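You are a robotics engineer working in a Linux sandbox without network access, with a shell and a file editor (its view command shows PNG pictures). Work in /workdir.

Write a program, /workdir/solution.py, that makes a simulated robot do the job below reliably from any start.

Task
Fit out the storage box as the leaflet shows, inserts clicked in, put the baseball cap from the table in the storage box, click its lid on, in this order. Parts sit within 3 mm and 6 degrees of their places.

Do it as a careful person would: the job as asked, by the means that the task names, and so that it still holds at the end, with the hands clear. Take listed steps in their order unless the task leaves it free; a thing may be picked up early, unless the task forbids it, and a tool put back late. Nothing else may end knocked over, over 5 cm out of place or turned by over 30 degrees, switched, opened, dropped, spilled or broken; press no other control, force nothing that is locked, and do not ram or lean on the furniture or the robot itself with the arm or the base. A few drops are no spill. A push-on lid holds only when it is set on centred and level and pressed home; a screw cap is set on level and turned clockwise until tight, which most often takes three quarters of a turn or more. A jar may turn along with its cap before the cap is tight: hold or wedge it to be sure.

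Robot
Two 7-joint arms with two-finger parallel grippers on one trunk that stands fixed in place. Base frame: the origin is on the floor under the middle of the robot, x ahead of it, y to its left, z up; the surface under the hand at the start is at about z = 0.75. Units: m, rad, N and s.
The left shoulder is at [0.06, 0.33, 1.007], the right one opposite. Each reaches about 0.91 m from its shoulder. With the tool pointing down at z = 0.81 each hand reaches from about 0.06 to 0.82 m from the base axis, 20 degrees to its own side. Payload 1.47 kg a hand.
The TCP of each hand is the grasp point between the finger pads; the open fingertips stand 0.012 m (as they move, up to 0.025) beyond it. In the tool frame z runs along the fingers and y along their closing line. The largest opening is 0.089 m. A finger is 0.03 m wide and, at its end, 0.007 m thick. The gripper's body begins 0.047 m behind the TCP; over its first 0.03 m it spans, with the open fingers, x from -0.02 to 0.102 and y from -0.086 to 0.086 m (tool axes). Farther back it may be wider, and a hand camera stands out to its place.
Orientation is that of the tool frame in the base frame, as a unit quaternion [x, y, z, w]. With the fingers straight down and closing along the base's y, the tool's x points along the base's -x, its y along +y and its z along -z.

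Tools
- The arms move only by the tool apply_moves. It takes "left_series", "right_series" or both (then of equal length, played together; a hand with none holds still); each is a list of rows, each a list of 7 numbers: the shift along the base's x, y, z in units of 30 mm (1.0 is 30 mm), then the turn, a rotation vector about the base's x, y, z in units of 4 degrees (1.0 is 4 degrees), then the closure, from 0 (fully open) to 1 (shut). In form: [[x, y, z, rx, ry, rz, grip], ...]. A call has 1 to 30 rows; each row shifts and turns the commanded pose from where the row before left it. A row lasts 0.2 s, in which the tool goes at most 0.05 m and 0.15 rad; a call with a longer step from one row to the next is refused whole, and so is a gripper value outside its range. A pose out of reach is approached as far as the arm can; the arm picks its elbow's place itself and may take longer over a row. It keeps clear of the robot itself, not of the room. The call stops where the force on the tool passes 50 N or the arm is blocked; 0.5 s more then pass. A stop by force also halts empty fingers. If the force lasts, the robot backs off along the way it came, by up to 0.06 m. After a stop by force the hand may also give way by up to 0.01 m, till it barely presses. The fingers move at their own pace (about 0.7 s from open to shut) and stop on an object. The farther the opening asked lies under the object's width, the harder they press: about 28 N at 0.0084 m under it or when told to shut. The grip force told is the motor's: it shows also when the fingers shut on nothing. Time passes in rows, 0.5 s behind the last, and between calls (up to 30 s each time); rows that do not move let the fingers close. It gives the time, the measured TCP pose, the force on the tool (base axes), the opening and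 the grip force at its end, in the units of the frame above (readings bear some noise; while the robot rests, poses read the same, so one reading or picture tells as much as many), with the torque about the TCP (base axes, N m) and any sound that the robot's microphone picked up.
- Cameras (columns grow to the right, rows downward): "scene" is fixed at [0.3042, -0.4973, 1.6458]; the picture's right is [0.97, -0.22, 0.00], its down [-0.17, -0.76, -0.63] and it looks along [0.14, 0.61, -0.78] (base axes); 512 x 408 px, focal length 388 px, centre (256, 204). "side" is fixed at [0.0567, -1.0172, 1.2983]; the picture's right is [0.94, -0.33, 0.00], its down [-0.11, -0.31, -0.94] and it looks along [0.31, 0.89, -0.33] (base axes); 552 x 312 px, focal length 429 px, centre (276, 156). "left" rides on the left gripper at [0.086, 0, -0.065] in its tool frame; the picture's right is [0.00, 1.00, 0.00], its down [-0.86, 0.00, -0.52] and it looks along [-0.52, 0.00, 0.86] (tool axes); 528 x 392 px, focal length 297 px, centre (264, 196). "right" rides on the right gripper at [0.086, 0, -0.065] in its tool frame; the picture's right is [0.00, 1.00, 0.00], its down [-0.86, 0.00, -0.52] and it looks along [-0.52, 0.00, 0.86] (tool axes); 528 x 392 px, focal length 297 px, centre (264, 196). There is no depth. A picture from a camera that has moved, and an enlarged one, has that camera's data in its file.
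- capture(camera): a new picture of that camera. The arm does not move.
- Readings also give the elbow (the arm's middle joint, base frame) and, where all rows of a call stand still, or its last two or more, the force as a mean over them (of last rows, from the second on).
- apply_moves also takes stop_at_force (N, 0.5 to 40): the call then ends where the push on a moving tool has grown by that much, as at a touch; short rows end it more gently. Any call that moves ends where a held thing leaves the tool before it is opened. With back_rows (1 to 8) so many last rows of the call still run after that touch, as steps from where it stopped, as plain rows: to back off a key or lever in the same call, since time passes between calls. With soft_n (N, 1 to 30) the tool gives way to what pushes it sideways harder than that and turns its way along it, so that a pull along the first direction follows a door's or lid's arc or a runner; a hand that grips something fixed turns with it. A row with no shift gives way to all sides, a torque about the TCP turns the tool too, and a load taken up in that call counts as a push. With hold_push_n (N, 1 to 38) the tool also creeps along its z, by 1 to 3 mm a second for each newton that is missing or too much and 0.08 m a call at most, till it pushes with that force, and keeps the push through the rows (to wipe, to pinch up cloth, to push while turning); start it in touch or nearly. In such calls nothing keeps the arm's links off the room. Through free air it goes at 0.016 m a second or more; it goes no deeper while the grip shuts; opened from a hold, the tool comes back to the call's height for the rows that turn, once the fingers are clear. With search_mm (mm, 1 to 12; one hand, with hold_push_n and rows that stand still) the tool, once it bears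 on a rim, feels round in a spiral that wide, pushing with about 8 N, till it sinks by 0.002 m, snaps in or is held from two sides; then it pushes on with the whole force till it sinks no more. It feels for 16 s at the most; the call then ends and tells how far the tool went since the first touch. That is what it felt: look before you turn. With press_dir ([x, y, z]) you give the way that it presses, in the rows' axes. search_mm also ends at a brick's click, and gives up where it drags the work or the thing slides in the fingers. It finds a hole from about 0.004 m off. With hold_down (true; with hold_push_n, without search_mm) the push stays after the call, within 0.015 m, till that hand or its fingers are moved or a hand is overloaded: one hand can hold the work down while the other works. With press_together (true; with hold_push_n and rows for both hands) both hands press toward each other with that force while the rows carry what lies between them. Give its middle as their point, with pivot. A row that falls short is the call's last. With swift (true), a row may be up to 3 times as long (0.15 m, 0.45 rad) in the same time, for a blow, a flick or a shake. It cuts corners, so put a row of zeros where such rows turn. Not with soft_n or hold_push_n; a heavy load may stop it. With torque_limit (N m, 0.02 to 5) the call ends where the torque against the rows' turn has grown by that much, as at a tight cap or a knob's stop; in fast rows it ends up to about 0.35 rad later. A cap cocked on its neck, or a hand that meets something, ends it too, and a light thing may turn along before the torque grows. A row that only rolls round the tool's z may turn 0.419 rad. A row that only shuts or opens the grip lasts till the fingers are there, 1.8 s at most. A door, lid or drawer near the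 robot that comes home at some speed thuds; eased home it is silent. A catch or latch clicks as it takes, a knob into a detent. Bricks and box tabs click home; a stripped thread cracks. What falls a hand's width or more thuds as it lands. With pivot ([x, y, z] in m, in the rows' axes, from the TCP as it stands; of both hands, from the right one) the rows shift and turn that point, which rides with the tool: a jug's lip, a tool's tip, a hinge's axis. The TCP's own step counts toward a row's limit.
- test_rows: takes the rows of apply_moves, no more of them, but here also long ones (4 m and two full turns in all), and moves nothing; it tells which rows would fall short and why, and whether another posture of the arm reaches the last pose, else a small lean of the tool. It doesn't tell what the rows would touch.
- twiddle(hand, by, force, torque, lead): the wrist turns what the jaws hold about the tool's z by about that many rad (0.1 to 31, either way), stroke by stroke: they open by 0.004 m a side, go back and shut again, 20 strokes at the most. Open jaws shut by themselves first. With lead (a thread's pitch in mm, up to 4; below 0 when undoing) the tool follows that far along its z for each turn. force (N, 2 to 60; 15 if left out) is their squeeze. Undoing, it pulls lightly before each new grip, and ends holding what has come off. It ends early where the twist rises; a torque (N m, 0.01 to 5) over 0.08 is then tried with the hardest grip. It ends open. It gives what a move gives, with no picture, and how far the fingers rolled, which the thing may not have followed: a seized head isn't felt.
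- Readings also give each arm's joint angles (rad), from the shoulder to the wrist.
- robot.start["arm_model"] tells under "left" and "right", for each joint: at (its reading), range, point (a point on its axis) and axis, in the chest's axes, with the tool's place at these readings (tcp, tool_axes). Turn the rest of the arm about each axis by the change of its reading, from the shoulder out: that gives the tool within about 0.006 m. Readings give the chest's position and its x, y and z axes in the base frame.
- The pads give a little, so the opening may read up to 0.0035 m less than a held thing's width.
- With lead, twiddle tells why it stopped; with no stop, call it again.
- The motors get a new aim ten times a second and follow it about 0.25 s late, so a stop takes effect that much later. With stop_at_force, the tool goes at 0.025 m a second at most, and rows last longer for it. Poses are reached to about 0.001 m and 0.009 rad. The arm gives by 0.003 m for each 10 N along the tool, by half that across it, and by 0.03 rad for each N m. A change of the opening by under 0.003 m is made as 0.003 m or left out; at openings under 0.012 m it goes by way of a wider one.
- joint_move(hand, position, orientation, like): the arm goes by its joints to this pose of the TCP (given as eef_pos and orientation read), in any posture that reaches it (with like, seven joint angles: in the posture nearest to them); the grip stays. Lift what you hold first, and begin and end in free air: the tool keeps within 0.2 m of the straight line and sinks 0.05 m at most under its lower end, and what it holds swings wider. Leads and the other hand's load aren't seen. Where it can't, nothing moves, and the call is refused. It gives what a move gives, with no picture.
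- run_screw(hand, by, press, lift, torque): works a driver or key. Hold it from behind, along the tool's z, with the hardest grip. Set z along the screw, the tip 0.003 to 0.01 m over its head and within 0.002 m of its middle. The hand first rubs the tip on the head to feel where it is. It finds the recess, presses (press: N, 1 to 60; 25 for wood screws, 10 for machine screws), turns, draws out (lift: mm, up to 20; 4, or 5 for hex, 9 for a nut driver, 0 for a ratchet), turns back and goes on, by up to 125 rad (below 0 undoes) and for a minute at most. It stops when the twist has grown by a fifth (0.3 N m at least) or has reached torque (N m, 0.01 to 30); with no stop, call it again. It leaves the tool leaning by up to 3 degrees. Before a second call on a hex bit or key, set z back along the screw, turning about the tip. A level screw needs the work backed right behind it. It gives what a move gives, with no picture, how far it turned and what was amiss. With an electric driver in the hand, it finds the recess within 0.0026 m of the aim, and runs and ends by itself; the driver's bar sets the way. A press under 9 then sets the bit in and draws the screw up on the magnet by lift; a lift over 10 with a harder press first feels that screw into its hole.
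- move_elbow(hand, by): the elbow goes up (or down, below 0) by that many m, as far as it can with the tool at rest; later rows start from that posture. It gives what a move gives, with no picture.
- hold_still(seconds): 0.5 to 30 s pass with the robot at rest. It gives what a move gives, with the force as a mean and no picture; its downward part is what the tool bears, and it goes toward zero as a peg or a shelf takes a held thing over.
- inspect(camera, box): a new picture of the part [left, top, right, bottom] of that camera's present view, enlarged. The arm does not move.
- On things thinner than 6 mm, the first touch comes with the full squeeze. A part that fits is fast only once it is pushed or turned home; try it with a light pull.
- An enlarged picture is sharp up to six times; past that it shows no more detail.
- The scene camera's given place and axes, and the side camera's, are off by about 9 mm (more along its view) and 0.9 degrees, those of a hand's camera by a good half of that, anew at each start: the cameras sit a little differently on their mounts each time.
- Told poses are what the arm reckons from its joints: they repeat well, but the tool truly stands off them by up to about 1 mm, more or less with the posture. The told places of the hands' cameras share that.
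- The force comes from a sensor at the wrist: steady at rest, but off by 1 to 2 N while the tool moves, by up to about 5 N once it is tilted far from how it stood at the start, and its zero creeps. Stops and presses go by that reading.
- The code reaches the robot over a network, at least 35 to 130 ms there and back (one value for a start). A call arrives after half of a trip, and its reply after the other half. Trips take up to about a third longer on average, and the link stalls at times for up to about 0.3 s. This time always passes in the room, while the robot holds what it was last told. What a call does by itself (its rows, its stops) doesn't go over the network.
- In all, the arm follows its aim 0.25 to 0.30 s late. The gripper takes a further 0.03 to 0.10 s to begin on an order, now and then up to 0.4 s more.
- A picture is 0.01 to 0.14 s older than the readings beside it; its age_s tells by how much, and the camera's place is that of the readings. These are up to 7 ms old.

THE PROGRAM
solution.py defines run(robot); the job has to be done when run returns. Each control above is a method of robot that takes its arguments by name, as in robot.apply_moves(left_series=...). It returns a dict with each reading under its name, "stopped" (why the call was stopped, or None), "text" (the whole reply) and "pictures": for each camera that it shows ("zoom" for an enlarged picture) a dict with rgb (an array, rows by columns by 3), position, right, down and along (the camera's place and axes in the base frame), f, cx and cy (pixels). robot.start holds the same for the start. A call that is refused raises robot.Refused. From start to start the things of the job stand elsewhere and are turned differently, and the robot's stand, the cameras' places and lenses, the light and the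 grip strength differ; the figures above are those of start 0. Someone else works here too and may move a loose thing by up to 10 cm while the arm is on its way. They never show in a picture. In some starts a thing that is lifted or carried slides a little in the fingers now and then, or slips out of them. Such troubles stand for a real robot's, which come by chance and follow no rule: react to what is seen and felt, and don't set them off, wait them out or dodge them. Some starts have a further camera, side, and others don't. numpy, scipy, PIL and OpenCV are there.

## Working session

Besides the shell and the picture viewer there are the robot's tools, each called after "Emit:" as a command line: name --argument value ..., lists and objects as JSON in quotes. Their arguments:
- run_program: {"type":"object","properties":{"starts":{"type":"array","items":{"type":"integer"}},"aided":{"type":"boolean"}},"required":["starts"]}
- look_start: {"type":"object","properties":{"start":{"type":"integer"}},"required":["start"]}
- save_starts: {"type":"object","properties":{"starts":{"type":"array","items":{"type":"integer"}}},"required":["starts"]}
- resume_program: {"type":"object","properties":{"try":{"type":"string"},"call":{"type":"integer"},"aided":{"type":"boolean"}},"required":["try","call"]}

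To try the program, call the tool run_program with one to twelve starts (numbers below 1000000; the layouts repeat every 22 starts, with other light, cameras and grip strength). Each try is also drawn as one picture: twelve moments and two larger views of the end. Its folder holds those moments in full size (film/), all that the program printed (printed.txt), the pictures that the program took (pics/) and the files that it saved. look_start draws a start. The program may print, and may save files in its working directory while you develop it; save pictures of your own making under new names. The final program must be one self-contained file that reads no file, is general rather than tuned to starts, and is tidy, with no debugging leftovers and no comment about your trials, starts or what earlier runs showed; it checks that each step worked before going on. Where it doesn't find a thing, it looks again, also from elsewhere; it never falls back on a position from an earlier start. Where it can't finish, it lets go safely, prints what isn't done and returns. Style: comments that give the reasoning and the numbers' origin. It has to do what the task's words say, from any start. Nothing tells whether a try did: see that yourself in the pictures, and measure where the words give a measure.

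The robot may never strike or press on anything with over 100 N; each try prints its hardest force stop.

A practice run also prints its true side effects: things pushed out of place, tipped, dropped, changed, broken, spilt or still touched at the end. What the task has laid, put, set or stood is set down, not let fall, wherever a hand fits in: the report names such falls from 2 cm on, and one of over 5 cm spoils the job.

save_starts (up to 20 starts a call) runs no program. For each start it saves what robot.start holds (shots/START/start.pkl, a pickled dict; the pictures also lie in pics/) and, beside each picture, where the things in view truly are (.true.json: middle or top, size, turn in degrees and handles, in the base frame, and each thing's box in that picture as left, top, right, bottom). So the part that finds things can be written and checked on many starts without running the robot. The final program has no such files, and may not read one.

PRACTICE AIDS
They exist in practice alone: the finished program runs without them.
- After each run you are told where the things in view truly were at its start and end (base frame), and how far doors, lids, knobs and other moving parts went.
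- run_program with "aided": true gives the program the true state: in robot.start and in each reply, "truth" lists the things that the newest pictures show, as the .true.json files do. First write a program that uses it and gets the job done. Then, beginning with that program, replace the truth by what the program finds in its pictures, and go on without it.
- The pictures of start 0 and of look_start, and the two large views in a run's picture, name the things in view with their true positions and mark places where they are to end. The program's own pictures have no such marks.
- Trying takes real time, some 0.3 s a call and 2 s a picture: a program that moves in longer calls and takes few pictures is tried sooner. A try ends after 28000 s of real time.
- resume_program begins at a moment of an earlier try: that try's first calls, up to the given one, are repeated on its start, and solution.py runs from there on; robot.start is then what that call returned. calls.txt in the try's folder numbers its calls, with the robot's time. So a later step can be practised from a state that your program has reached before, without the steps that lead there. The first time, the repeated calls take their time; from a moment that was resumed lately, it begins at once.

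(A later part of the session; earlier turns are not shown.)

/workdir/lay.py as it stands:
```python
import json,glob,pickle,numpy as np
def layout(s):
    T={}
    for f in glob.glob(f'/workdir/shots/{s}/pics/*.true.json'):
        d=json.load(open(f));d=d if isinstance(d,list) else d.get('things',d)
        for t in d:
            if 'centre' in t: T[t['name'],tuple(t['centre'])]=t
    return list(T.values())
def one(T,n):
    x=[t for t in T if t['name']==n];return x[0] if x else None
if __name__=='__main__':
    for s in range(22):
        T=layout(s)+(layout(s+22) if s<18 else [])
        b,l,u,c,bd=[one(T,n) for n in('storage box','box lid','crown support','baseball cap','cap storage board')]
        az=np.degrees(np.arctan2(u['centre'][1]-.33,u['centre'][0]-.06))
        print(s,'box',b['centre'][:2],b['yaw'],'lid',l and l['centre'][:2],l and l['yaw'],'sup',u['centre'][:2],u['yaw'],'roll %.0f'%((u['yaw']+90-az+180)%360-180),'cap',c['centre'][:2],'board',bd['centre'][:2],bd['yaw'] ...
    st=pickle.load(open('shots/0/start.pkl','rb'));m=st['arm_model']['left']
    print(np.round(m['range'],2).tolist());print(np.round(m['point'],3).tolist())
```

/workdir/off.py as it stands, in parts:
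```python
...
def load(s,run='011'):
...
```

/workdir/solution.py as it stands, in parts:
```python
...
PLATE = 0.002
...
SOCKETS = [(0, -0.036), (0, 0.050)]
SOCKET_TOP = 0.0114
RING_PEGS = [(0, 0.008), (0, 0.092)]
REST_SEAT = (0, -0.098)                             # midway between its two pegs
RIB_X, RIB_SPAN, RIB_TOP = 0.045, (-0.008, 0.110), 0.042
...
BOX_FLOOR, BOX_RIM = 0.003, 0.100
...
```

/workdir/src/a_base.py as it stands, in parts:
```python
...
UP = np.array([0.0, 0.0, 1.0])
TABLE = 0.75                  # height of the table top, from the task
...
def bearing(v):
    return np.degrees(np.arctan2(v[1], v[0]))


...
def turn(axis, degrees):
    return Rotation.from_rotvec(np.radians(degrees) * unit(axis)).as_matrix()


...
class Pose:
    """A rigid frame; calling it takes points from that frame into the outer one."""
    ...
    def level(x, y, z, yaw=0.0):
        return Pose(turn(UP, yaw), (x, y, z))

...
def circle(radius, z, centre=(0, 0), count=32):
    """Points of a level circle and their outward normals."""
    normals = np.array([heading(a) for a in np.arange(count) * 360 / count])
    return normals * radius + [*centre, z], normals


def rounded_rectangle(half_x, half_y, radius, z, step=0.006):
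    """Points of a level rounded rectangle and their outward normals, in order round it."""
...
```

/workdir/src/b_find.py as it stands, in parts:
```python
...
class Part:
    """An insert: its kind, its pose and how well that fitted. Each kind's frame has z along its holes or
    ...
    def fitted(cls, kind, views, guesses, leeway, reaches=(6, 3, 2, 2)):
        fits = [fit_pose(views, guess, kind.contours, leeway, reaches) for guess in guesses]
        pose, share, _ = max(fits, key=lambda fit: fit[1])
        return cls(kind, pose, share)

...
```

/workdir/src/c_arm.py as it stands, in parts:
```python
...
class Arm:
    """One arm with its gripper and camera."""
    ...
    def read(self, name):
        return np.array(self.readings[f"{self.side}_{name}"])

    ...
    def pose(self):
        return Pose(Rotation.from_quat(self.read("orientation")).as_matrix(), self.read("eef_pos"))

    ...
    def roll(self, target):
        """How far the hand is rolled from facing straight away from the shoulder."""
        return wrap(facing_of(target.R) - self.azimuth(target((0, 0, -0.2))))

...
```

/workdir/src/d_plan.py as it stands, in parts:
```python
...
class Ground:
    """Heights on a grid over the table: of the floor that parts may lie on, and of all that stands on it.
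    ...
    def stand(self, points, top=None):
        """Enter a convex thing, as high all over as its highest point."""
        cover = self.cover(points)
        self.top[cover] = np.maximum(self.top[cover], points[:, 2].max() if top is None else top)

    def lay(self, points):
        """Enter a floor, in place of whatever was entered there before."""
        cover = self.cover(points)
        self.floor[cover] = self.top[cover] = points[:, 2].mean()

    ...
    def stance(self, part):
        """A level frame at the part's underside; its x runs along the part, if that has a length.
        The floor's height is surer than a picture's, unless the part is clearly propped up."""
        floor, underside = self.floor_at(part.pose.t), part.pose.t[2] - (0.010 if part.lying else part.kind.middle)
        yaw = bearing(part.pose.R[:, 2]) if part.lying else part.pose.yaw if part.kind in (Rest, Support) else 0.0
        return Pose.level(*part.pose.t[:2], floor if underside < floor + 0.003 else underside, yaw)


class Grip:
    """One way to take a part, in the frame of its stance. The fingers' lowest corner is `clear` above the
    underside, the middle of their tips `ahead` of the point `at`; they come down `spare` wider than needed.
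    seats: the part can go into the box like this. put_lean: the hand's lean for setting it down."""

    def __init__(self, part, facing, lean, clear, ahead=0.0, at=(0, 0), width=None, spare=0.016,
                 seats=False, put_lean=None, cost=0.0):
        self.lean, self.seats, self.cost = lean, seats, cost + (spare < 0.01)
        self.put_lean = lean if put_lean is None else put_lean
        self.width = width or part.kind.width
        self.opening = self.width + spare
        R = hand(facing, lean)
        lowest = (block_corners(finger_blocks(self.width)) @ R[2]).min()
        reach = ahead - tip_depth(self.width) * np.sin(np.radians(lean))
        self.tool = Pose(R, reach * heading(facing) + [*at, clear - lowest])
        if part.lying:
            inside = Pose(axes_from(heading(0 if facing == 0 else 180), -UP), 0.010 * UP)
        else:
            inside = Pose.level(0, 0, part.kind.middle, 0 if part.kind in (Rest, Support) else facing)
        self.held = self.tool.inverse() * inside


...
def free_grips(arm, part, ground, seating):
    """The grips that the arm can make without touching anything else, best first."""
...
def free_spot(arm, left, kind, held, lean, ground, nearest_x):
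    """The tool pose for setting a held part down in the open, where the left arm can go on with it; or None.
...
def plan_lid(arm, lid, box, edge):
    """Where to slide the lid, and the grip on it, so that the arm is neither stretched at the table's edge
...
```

View /workdir/start0/pics/000_scene.png

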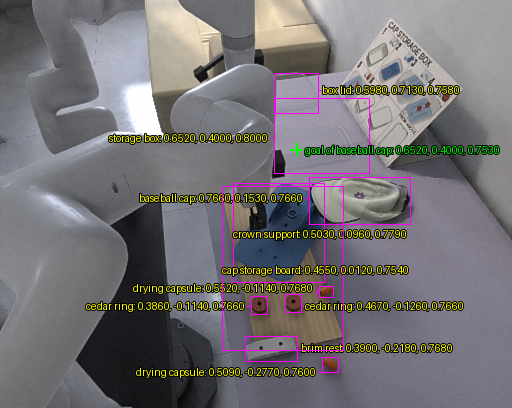

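```bash
cd /workdir && cat exp/e1.py; python3 - <<'E'
from lay import *
T=layout(0)
for t in T: print(t)
E
```

```text
def experiment(robot):
    L,R,V=setup(robot)
    box=find_clear(V['left'][0],BOX_LINES,TABLE);print('box',box.t,box.yaw);show('storage box')
    parts=[p for K in(Rest,Ring,Capsule) for p in find_parts(K,V['right'][1])]
    for p in parts: print(p.kind.name,p.pose.t,p.share)
    L.travel(looking_at(np.array([.55,.4,TABLE]),.45,0))
    for K in(Rest,Ring,Capsule):
        p=[p for p in parts if p.kind is K][0];tag(K.name)
        az=R.azimuth(p.pose.t)
        for df,sl,d in((0,0,.2),(0,-35,.19),(90,-40,.19),(-90,-40,.19)):
            T=looking_at(p.pose.t,d,az+df,sl)
            print(df,R.reaches(T))
            if R.reaches(T):
                R.travel(T,TABLE+.08);R.picture();zoom(R,p.pose.t,200 if K is Rest else 100)
    R.travel(looking_at(np.array([.45,-.45,TABLE]),.45,0))
    s=find_support(V['right'][1]);print('sup',s.t,s.yaw)
    L.travel(looking_at(s.t,.36,L.azimuth(s.t)));tag('sup');v=L.look();s=find_support(v);print('sup',s.t,s.yaw);show('crown support')
    cands=[]
    for side in(1,-1):
        for f in(90,-90):
            T=Pose(hand(s.yaw+f),s((side*RIB_X,.04,.041)));print(side,f,L.reaches(T))
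            if L.reaches(T) and L.reaches(Pose(hand(box.yaw+f),box((side*RIB_X,.04,.1)))): cands.append((side,f,T))
    side,f,T=cands[0]
    L.open_to(.04);L.travel(T.shifted(.05*UP));v=L.look()
    s,sh,n=fit_pose([v],s,support_contours,[.005,.005,.003,2,2,2],(8,3,2));print('sup',s.t,s.yaw,s.tilt,sh,n)
    T=Pose(hand(s.yaw+f),s((side*RIB_X,.04,.041)));L.move(T,.01,.001);L.open_to(0);say(L,'grip')
    held=L.pose.inverse()*s
    L.shift(.025*UP,.005);L.shift([-.08,0,0],.01);say(L,'out');L.rise(TRAVEL+.02);tag('held');v=L.look();show('baseball cap')
    goal=box*Pose(None,(0,0,BOX_FLOOR));L.travel((goal*held.inverse()).shifted(.13*UP));v=L.look()
    p,sh,n=fit_pose([v],L.pose*held,support_contours,[.005,.005,.005,3,3,3],(10,5,2,2));h2=L.pose.inverse()*p
    d=held.inverse()*h2;print('in hand',d.t,np.degrees(Rotation.from_matrix(d.R).as_rotvec()),sh,n);show('crown support');print(p.t,p.yaw,p.tilt)
    T=goal*h2.inverse();L.move(T.shifted(.012*UP),.01,.0005);print(L.touch(-.02*UP,2));say(L,'down')
    L.open_to(.011);L.shift(.06*UP,.01);L.rise();L.open_to(1)
    L.travel(looking_at(box.t,.40,0));tag('placed');v=L.look();show('crown support');show('storage box')
    s=find_support(v);print(s.t,s.yaw)
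    b,sh,n=fit_pose([v],box,line_contours(BOX_LINES[1:]),[.005,.005,.001,0,0,2],(4,2,2));print(b.t,b.yaw,sh,n)
{'name': 'storage box', 'centre': [0.652, 0.4, 0.8], 'size': [0.224, 0.358, 0.1], 'yaw': -90.0, 'tilt': 0, 'foot_top_z': [0.75, 0.85], 'box': [234, 144, 446, 367]}
{'name': 'crown support', 'centre': [0.503, 0.096, 0.779], 'size': [0.176, 0.308, 0.042], 'yaw': -41.0, 'tilt': 0, 'foot_top_z': [0.758, 0.8], 'box': [0, 16, 217, 229]}
{'name': 'brim rest', 'centre': [0.39, -0.218, 0.768], 'size': [0.11, 0.032, 0.02], 'yaw': 0.0, 'tilt': 0, 'foot_top_z': [0.758, 0.778]}
{'name': 'cedar ring', 'centre': [0.386, -0.114, 0.766], 'size': [0.038, 0.036, 0.016], 'yaw': -89.0, 'tilt': 0, 'foot_top_z': [0.758, 0.774]}
{'name': 'drying capsule', 'centre': [0.552, -0.114, 0.768], 'size': [0.02, 0.02, 0.03], 'yaw': 98.0, 'tilt': 90, 'foot_top_z': [0.756, 0.779]}
{'name': 'cedar ring', 'centre': [0.467, -0.126, 0.766], 'size': [0.038, 0.036, 0.016], 'yaw': -17.0, 'tilt': 0, 'foot_top_z': [0.758, 0.774]}
{'name': 'drying capsule', 'centre': [0.509, -0.277, 0.76], 'size': [0.02, 0.02, 0.03], 'yaw': 45.0, 'tilt': 90, 'foot_top_z': [0.749, 0.772]}
{'name': 'baseball cap', 'centre': [0.766, 0.153, 0.766], 'corners': [[0.879, 0.173, 0.761], [0.63, 0.236, 0.754], [0.614, 0.106, 0.764], [0.853, 0.08, 0.771]], 'top_z': 0.789, 'own_corners': [[0.63, 0.236, 0.754], [0.63, 0.09, 0.758], [0.843, 0.073, 0.77], [0.841, 0.204, 0.754]], 'lies_open': 0.72, 'box': [110, 220, 219, 344]}
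{'name': 'box lid', 'centre': [0.598, 0.713, 0.758], 'size': [0.233, 0.367, 0.015], 'yaw': -92.0, 'tilt': 0, 'foot_top_z': [0.75, 0.765], 'box': [424, 90, 528, 299]}
{'name': 'cap storage board', 'centre': [0.455, 0.012, 0.754], 'size': [0.48, 0.2, 0.008], 'yaw': -89.0, 'tilt': 0, 'foot_top_z': [0.75, 0.758], 'box': [0, 17, 215, 189]}
```

```bash
cd /workdir && cat runs/023_start0/printed.txt | tail -30; cat runs/017_start0/printed.txt | tail -50
```

```text
(array([0.6511, 0.4012, 0.843 ]), np.float64(-89.29464324736311))
touch t 468.5 [0.6522 0.4006 0.883 ] F [-0.5 -0.3  0.2] M [ 0.04 -0.05  0.01] gap 0.0 22.0 stopped in row 13 (left hand): the force on the tool changed by as much as was asked; the commanded pose now lies on the
[ 0.2  0.6 -0.3] mm [-0.1  0.1  0. ] deg
  p [ 0.  0. -3.] [-0.  -0.  -0.1] [ 0.  -0.1  0. ] [-1.9 -0.3  4.2] 
  p [ 0.  0. -6.] [ 0.3 -0.  -0.2] [ 0.  -0.1  0. ] [-3.7 -0.6  8.2] 
  p [-0.3  0.  -9. ] [ 0.4 -0.  -0.3] [ 0.1 -0.2  0. ] [-4.4 -0.7 12.1] 
  p [ -0.7   0.  -12. ] [ 0.5 -0.1 -0.3] [ 0.3 -0.3 -0. ] [-3.9 -0.1 15.6] 
  p [ -1.2   0.1 -15. ] [ 0.6 -0.  -0.5] [ 0.1 -0.  -0. ] [-6.4 -0.2 20.1] 
  p [ -1.8   0.1 -18. ] [ 0.7  0.1 -0.6] [-0.1 -0.2  0. ] [-6.9 -0.9 23.8] 
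  p [ -2.5   0.  -21. ] [ 0.8  0.2 -0.7] [-0.2 -0.2  0. ] [-6.1 -1.1 25.8] 
  p [ -3.3  -0.2 -24. ] [ 0.9 -0.  -0.7] [ 0.3 -0.1 -0. ] [-6.  -0.2 29.2] 
   >> 476.2 ['heard: snap']
  p [ -4.2  -0.2 -27. ] [ 0.5 -0.1 -1.6] [-0.1 -0.   0. ] [-6.3 -0.8 31.8] 
back t 477.4 [0.6513 0.4007 0.8828] F [-0.5 -0.3 -0.4] M [ 0.05 -0.07  0.  ] gap 0.0 22.8 
    box lid [0.652, 0.399, 0.85] -90.0 0 [0.842, 0.858]
    storage box [0.652, 0.399, 0.8] -90.0 0 [0.75, 0.85]
(array([0.6519, 0.401 , 0.841 ]), np.float64(-89.31996679983092))
[0.6524 0.4008 0.7524] -89.63390861629222
[ 0.5524 -0.1141  0.7673] [0.9884 0.1517 0.0103] 1.0
      truth drying capsule ([0.552, -0.114, 0.768], 95.0, 91, None)
True
grip t 235.6 [ 0.5654 -0.1122  0.7881] F [-0.3  0.1  0.1] M [ 0.   -0.02  0.01] gap 0.0196 25.0 
[-0.0035 -0.0002  0.0237] [-0.9088 -0.0071  0.4173]
 inhand [-0.3 -0.2  0.3] mm [-0.2 -0.9  0.1] deg 0.8571428571428571
40 True
[-0.0091  0.0016 -1.    ]
stand t 245.8 [0.4549 0.0169 0.7897] F [-0.2 -0.1  0.1] M [-0.04  0.01 -0.05] gap 0.0196 25.0 
[ 0.1 -0.1  3.5] mm [-0.   0.2 -0.2] deg
      truth drying capsule ([0.469, 0.031, 0.773], -151.0, 0, None)
drying capsule [0.4689 0.0311 0.7716] 0.8178507983211015 0.9791666666666666
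      truth drying capsule ([0.469, 0.031, 0.773], -151.0, 0, None)
grip t 267.3 [0.4628 0.0334 0.799 ] F [-0.2  0.   0. ] M [ 0.   -0.02  0.02] gap 0.02 23.5 
held [-0.0051 -0.      0.0263] [-0.0052  0.0004  0.0257]
 inhand [ 0.2  0.  -0.1] mm [-0.   0.1 -0. ] deg 1.0
 sup [0.6518 0.4011 0.753 ] -89.66467583690238 0.9701492537313433 130
 inhand [ 0.5 -0.2  1. ] mm [ 0.2  0.8 -0. ] deg 0.8695652173913043
 sup [0.6517 0.4012 0.7535] -89.67900673017479 0.9026548672566371 102
touch t 285.4 [0.6089 0.4015 0.7972] F [0.  0.2 0. ] M [-0.01 -0.04  0.  ] gap 0.02 23.3 stopped in row 18 (left hand): the force on the tool changed by as much as was asked; the commanded pose now lies on the
  vs goal [0.9 0.3 1.8] mm [-0.   0.3  0.2] deg
  p [ 0.  0. -3.] [-0.1  0.1 -0.1] [ 0.  -0.2  0. ] [-0.1 -0.3  4.3] 
  p [ 0.1 -0.1 -6. ] [ 0.8 -0.  -0.1] [ 0.1 -0.4  0.1] [-2.3 -0.4 10. ] 
  p [-0.7 -0.1 -9. ] [ 0.8 -0.1 -0.2] [ 0.1 -0.6 -0.3] [-2.7 -0.9 14.6] 
  p [ -1.5   0.  -12. ] [ 1.1 -0.  -0.2] [-0.1 -0.  -0. ] [-3.3 -1.6 20.3] 
  p [ -2.6   0.  -15. ] [ 1.1  0.2 -0.4] [-0.1 -0.4 -0. ] [-3.3 -2.2 24.2] 
   >> 290.5 ['heard: snap']
  p [ -3.7  -0.2 -18. ] [ 0.8 -0.1 -1.4] [ 0.2 -0.4  0.1] [-2.6 -2.  25.6] 
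back t 292.3 [0.6081 0.401  0.7976] F [-0.2  0.  -1.8] M [-0.01  0.01  0.01] gap 0.02 23.6 
  vs goal [ 0.1 -0.2  2.2] mm [0.2 0.3 0.3] deg
      truth drying capsule ([0.615, 0.4, 0.772], -131.0, 0, None)
      truth drying capsule ([0.615, 0.4, 0.77], -131.0, 0, None)
      truth crown support ([0.651, 0.4, 0.774], -90.0, 0, None)
      truth storage box ([0.652, 0.399, 0.8], -90.0, 0, None)
```

```bash
cd /workdir && python3 - <<'E'
import re
p='src/d_plan.py';s=open(p).read()
s=s.replace("inside = Pose.level(0, 0, part.kind.middle, 0 if part.kind in (Rest, Support) else facing)","inside = Pose.level(0, 0, part.kind.middle, 0 if part.kind is Support else facing)")
s=s.replace('''class Grip:
    """One way''','''def chart_ground(board, box, cap, parts, fitted):
    """The ground with these things on it; `fitted` is the support's pose once it is in the box."""
    ground = Ground()
    ground.lay(board(BOARD_OUTLINE[0]))
    # The leaflet leans behind the box. It is given a wide berth, since it is not measured.
    ground.stand(box.t + np.array([[x, y, 0.4] for x in (0.24, 0.6) for y in (-0.17, 0.3)]))
    ground.stand(box(rounded_rectangle(0.113, 0.180, 0.050, BOX_RIM)[0]))
    for inset, z in ((0.0, 0.075), (0.0035, 0.050), (0.007, 0.027), (0.011, BOX_FLOOR + PLATE)):      # its walls taper
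        ground.lay(box(rounded_rectangle(0.105 - inset, 0.172 - inset, 0.040, z)[0]))
    if fitted is not None:
        for x in (-RIB_X, RIB_X):
            ground.stand(fitted([[x + side, y, RIB_TOP] for side in (-0.002, 0.002) for y in RIB_SPAN]))
        for centre in SOCKETS:
            ground.stand(fitted(circle(0.0137, SOCKET_TOP, centre)[0]))
        for centre in RING_PEGS + [(x, REST_SEAT[1]) for x in (-0.022, 0.022)]:
            ground.stand(fitted(circle(0.005, 0.0165, centre)[0]))
    if cap is not None:
        ground.stand(cap.outline, TABLE + 0.06)
    for part in parts:
        ground.stand(part.corners)
    return ground


class Grip:
    """One way''')
open(p,'w').write(s)
E
cat > t14.py <<'E'
import glob,pickle,time,sys
for f in sorted(glob.glob('/workdir/src/[abcd]_*.py')): exec(compile(open(f).read(),f,'exec'))
from lay import *
np.set_printoptions(precision=3,suppress=True,linewidth=170)
class Rb: start=pickle.load(open('shots/0/start.pkl','rb'))
rd=dict(Rb.start,stopped=None);L,R=Arm(Rb,'left',rd),Arm(Rb,'right',rd)
K={k.name:k for k in(Rest,Ring,Capsule)}
def world(s):
    T=layout(s);b,l,u,c,bd=[one(T,n) for n in('storage box','box lid','crown support','baseball cap','cap storage board')]
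    board=Pose.level(*bd['centre'][:2],TABLE,bd['yaw']);box=Pose.level(*b['centre'][:2],TABLE,b['yaw'])
    cap=Cap(np.array(c['corners']),np.array(c['centre']),0)
    sup=Part(Support,Pose.level(*u['centre'][:2],u['centre'][2]-.021,u['yaw']))
    parts=[]
    for t in T:
        if t['name'] in K:
            k=K[t['name']];Rr=turn(UP,t['yaw'])
            if k is Capsule and 45<t['tilt']<135: Rr=Rr@turn([1,0,0],90)
            elif min(t['tilt'],180-t['tilt'])>2: Rr=Rr@turn([1,0,0],t['tilt'])
            parts.append(Part(k,Pose(Rr,t['centre'])))
    return board,box,cap,sup,parts,l
if __name__=='__main__':
  for s in map(int,sys.argv[1:]) if sys.argv[1:] else range(22):
    board,box,cap,sup,parts,l=world(s);out=[];t0=time.time()
    for kind in(Support,Rest,Ring,Ring,Capsule,Capsule):
        c=[p for p in parts if p.kind is kind]
        if kind is not Support and not c: out.append('none');continue
        part=sup if kind is Support else max(c,key=lambda p:p.pose.t[1])
        if part in parts: parts.remove(part)
        g=chart_ground(board,box,cap,parts,None);o=kind.__name__[:3]+':'
        for _ in range(3):
            grip=next(free_grips(L,part,g,True),None)
            if grip: o+='L%.0f'%L.roll(g.stance(part)*grip.tool);break
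            done=False
            for arm in (L,R) if part.pose.t[1]>-.05 else (R,L):
                for k,grip in zip(range(4),free_grips(arm,part,g,False)):
                    spot=free_spot(arm,L,kind,grip.held,grip.put_lean,g,board.t[0]-.06)
                    if spot: done=True;break
                if done: break
            if not done: o+='FAIL';break
            P=spot*grip.held;part=Part(kind,P);o+='%s(%.2f,%.2f)%s>'%(arm.side[0],*P.t[:2],'lying' if part.lying else '')
        out.append(o)
    edge=round((l['centre'][1]+.085)/.05)*.05;lid=Pose.level(*l['centre'][:2],TABLE,l['yaw'])
    try:
        pl,gr=plan_lid(L,lid,box,edge);out.append('lid %s a%.0f'%((pl.t-lid.t)[:2],90-bearing(gr.R[:,2])))
    except Trouble: out.append('lid FAIL')
    print(s,' '.join(out),'%.0fs'%(time.time()-t0),flush=True)
E
python3 t14.py
```

```text
0 Sup:L71 Res:L64 Rin:L-8 Rin:L4 Cap:r(0.46,0.00)>L-6 Cap:r(0.46,0.00)>L-6 lid [0.    0.035] a20 2s
1 Sup:L-114 Res:r(0.46,0.00)>L85 Rin:L63 Rin:L2 Cap:r(0.46,0.00)>L29 Cap:r(0.46,0.00)lying>l(0.46,-0.00)>L29 lid [0.    0.023] a45 2s
2 Sup:L-144 Res:L85 Rin:L2 Rin:L8 Cap:r(0.48,0.00)lying>l(0.48,-0.00)>L-8 Cap:r(0.48,0.00)>L-8 lid [0.    0.032] a30 2s
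3 Sup:L-116 Res:L39 Rin:L-3 Rin:L-8 Cap:r(0.48,0.00)>L-8 Cap:r(0.48,0.00)lying>l(0.48,-0.00)>L-8 lid [0.    0.027] a35 2s
4 Sup:l(0.42,0.00)>L143 Res:L-73 Rin:L-11 Rin:L38 Cap:r(0.48,-0.00)>L-8 Cap:r(0.48,-0.00)>L-8 lid [0.    0.028] a35 2s
5 Sup:L11 Res:r(0.46,-0.03)>L85 Rin:L40 Rin:L1 Cap:r(0.46,0.00)>L47 Cap:r(0.46,0.00)>L47 lid [0.    0.021] a50 2s
6 Sup:L42 Res:r(0.40,-0.03)>L94 Rin:L-5 Rin:L45 Cap:r(0.43,0.00)>L82 Cap:r(0.43,0.00)>L82 lid [0.    0.024] a55 2s
7 Sup:L19 Res:r(0.47,0.00)>L85 Rin:L-4 Rin:L-8 Cap:r(0.47,0.00)>L-7 Cap:r(0.47,0.00)>L-7 lid [0.    0.039] a40 2s
8 Sup:L-147 Res:r(0.47,-0.03)>L83 Rin:L49 Rin:L-14 Cap:r(0.47,0.00)>L10 Cap:r(0.47,0.00)>L10 lid [0.    0.021] a45 2s
9 Sup:L-135 Res:L27 Rin:L-8 Rin:r(0.41,0.00)>L-2 Cap:r(0.41,0.00)>L-2 Cap:r(0.41,0.00)>L-2 lid [0.03  0.025] a45 2s
10 Sup:L10 Res:L-18 Rin:L-17 Rin:r(0.47,0.00)>L-8 Cap:r(0.47,0.00)>L-8 Cap:r(0.47,0.00)>L-8 lid [0.    0.024] a50 2s
11 Sup:L118 Res:L26 Rin:L29 Rin:L1 Cap:r(0.46,-0.00)>L-7 Cap:r(0.46,-0.00)>L-7 lid [0.    0.026] a35 2s
12 Sup:L151 Res:r(0.38,-0.03)>L-96 Rin:L22 Rin:L-3 Cap:r(0.41,0.00)>L51 Cap:r(0.41,0.00)>L51 lid [0.    0.018] a60 2s
13 Sup:L138 Res:L61 Rin:L37 Rin:L-2 Cap:r(0.48,0.00)>L-8 Cap:r(0.48,0.00)>L-8 lid [0.    0.023] a45 2s
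14 Sup:L34 Res:L-58 Rin:L-12 Rin:L-0 Cap:L-8 Cap:r(0.48,0.00)>L-8 lid [0.    0.022] a50 1s
15 Sup:L129 Res:L34 Rin:L3 Rin:L-3 Cap:r(0.48,0.00)lying>l(0.48,-0.00)>L-8 Cap:r(0.48,0.00)>L-8 lid [0.    0.025] a40 2s
16 Sup:L23 Res:L27 Rin:L-49 Rin:L-6 Cap:r(0.46,0.00)>L-7 Cap:r(0.46,0.00)>L-7 lid [0.    0.047] a30 2s
17 Sup:L-146 Res:L21 Rin:L39 Rin:L-7 Cap:r(0.48,0.00)lying>l(0.48,0.00)>L-8 Cap:r(0.48,0.00)>L-8 lid [0.    0.026] a35 2s
18 Sup:l(0.39,0.21)>L154 Res:L-88 Rin:l(0.48,0.03)>L7 Rin:r(0.48,0.03)>L7 Cap:l(0.48,-0.00)>L-8 Cap:r(0.48,0.00)>L-8 lid [0.    0.045] a25 3s
19 Sup:L127 Res:r(0.47,0.00)>L85 Rin:L51 Rin:L-4 Cap:r(0.47,-0.00)lying>l(0.47,0.00)>L-7 Cap:r(0.47,0.00)>L-7 lid [0.    0.025] a40 2s
20 Sup:L-134 Res:L44 Rin:L76 Rin:L12 Cap:r(0.42,0.00)>L-3 Cap:L4 lid [0.    0.039] a25 2s
21 Sup:L154 Res:L-27 Rin:r(0.48,0.00)>L-8 Rin:L53 Cap:L-3 Cap:r(0.48,-0.00)>L-8 lid [0.    0.031] a25 2s
```

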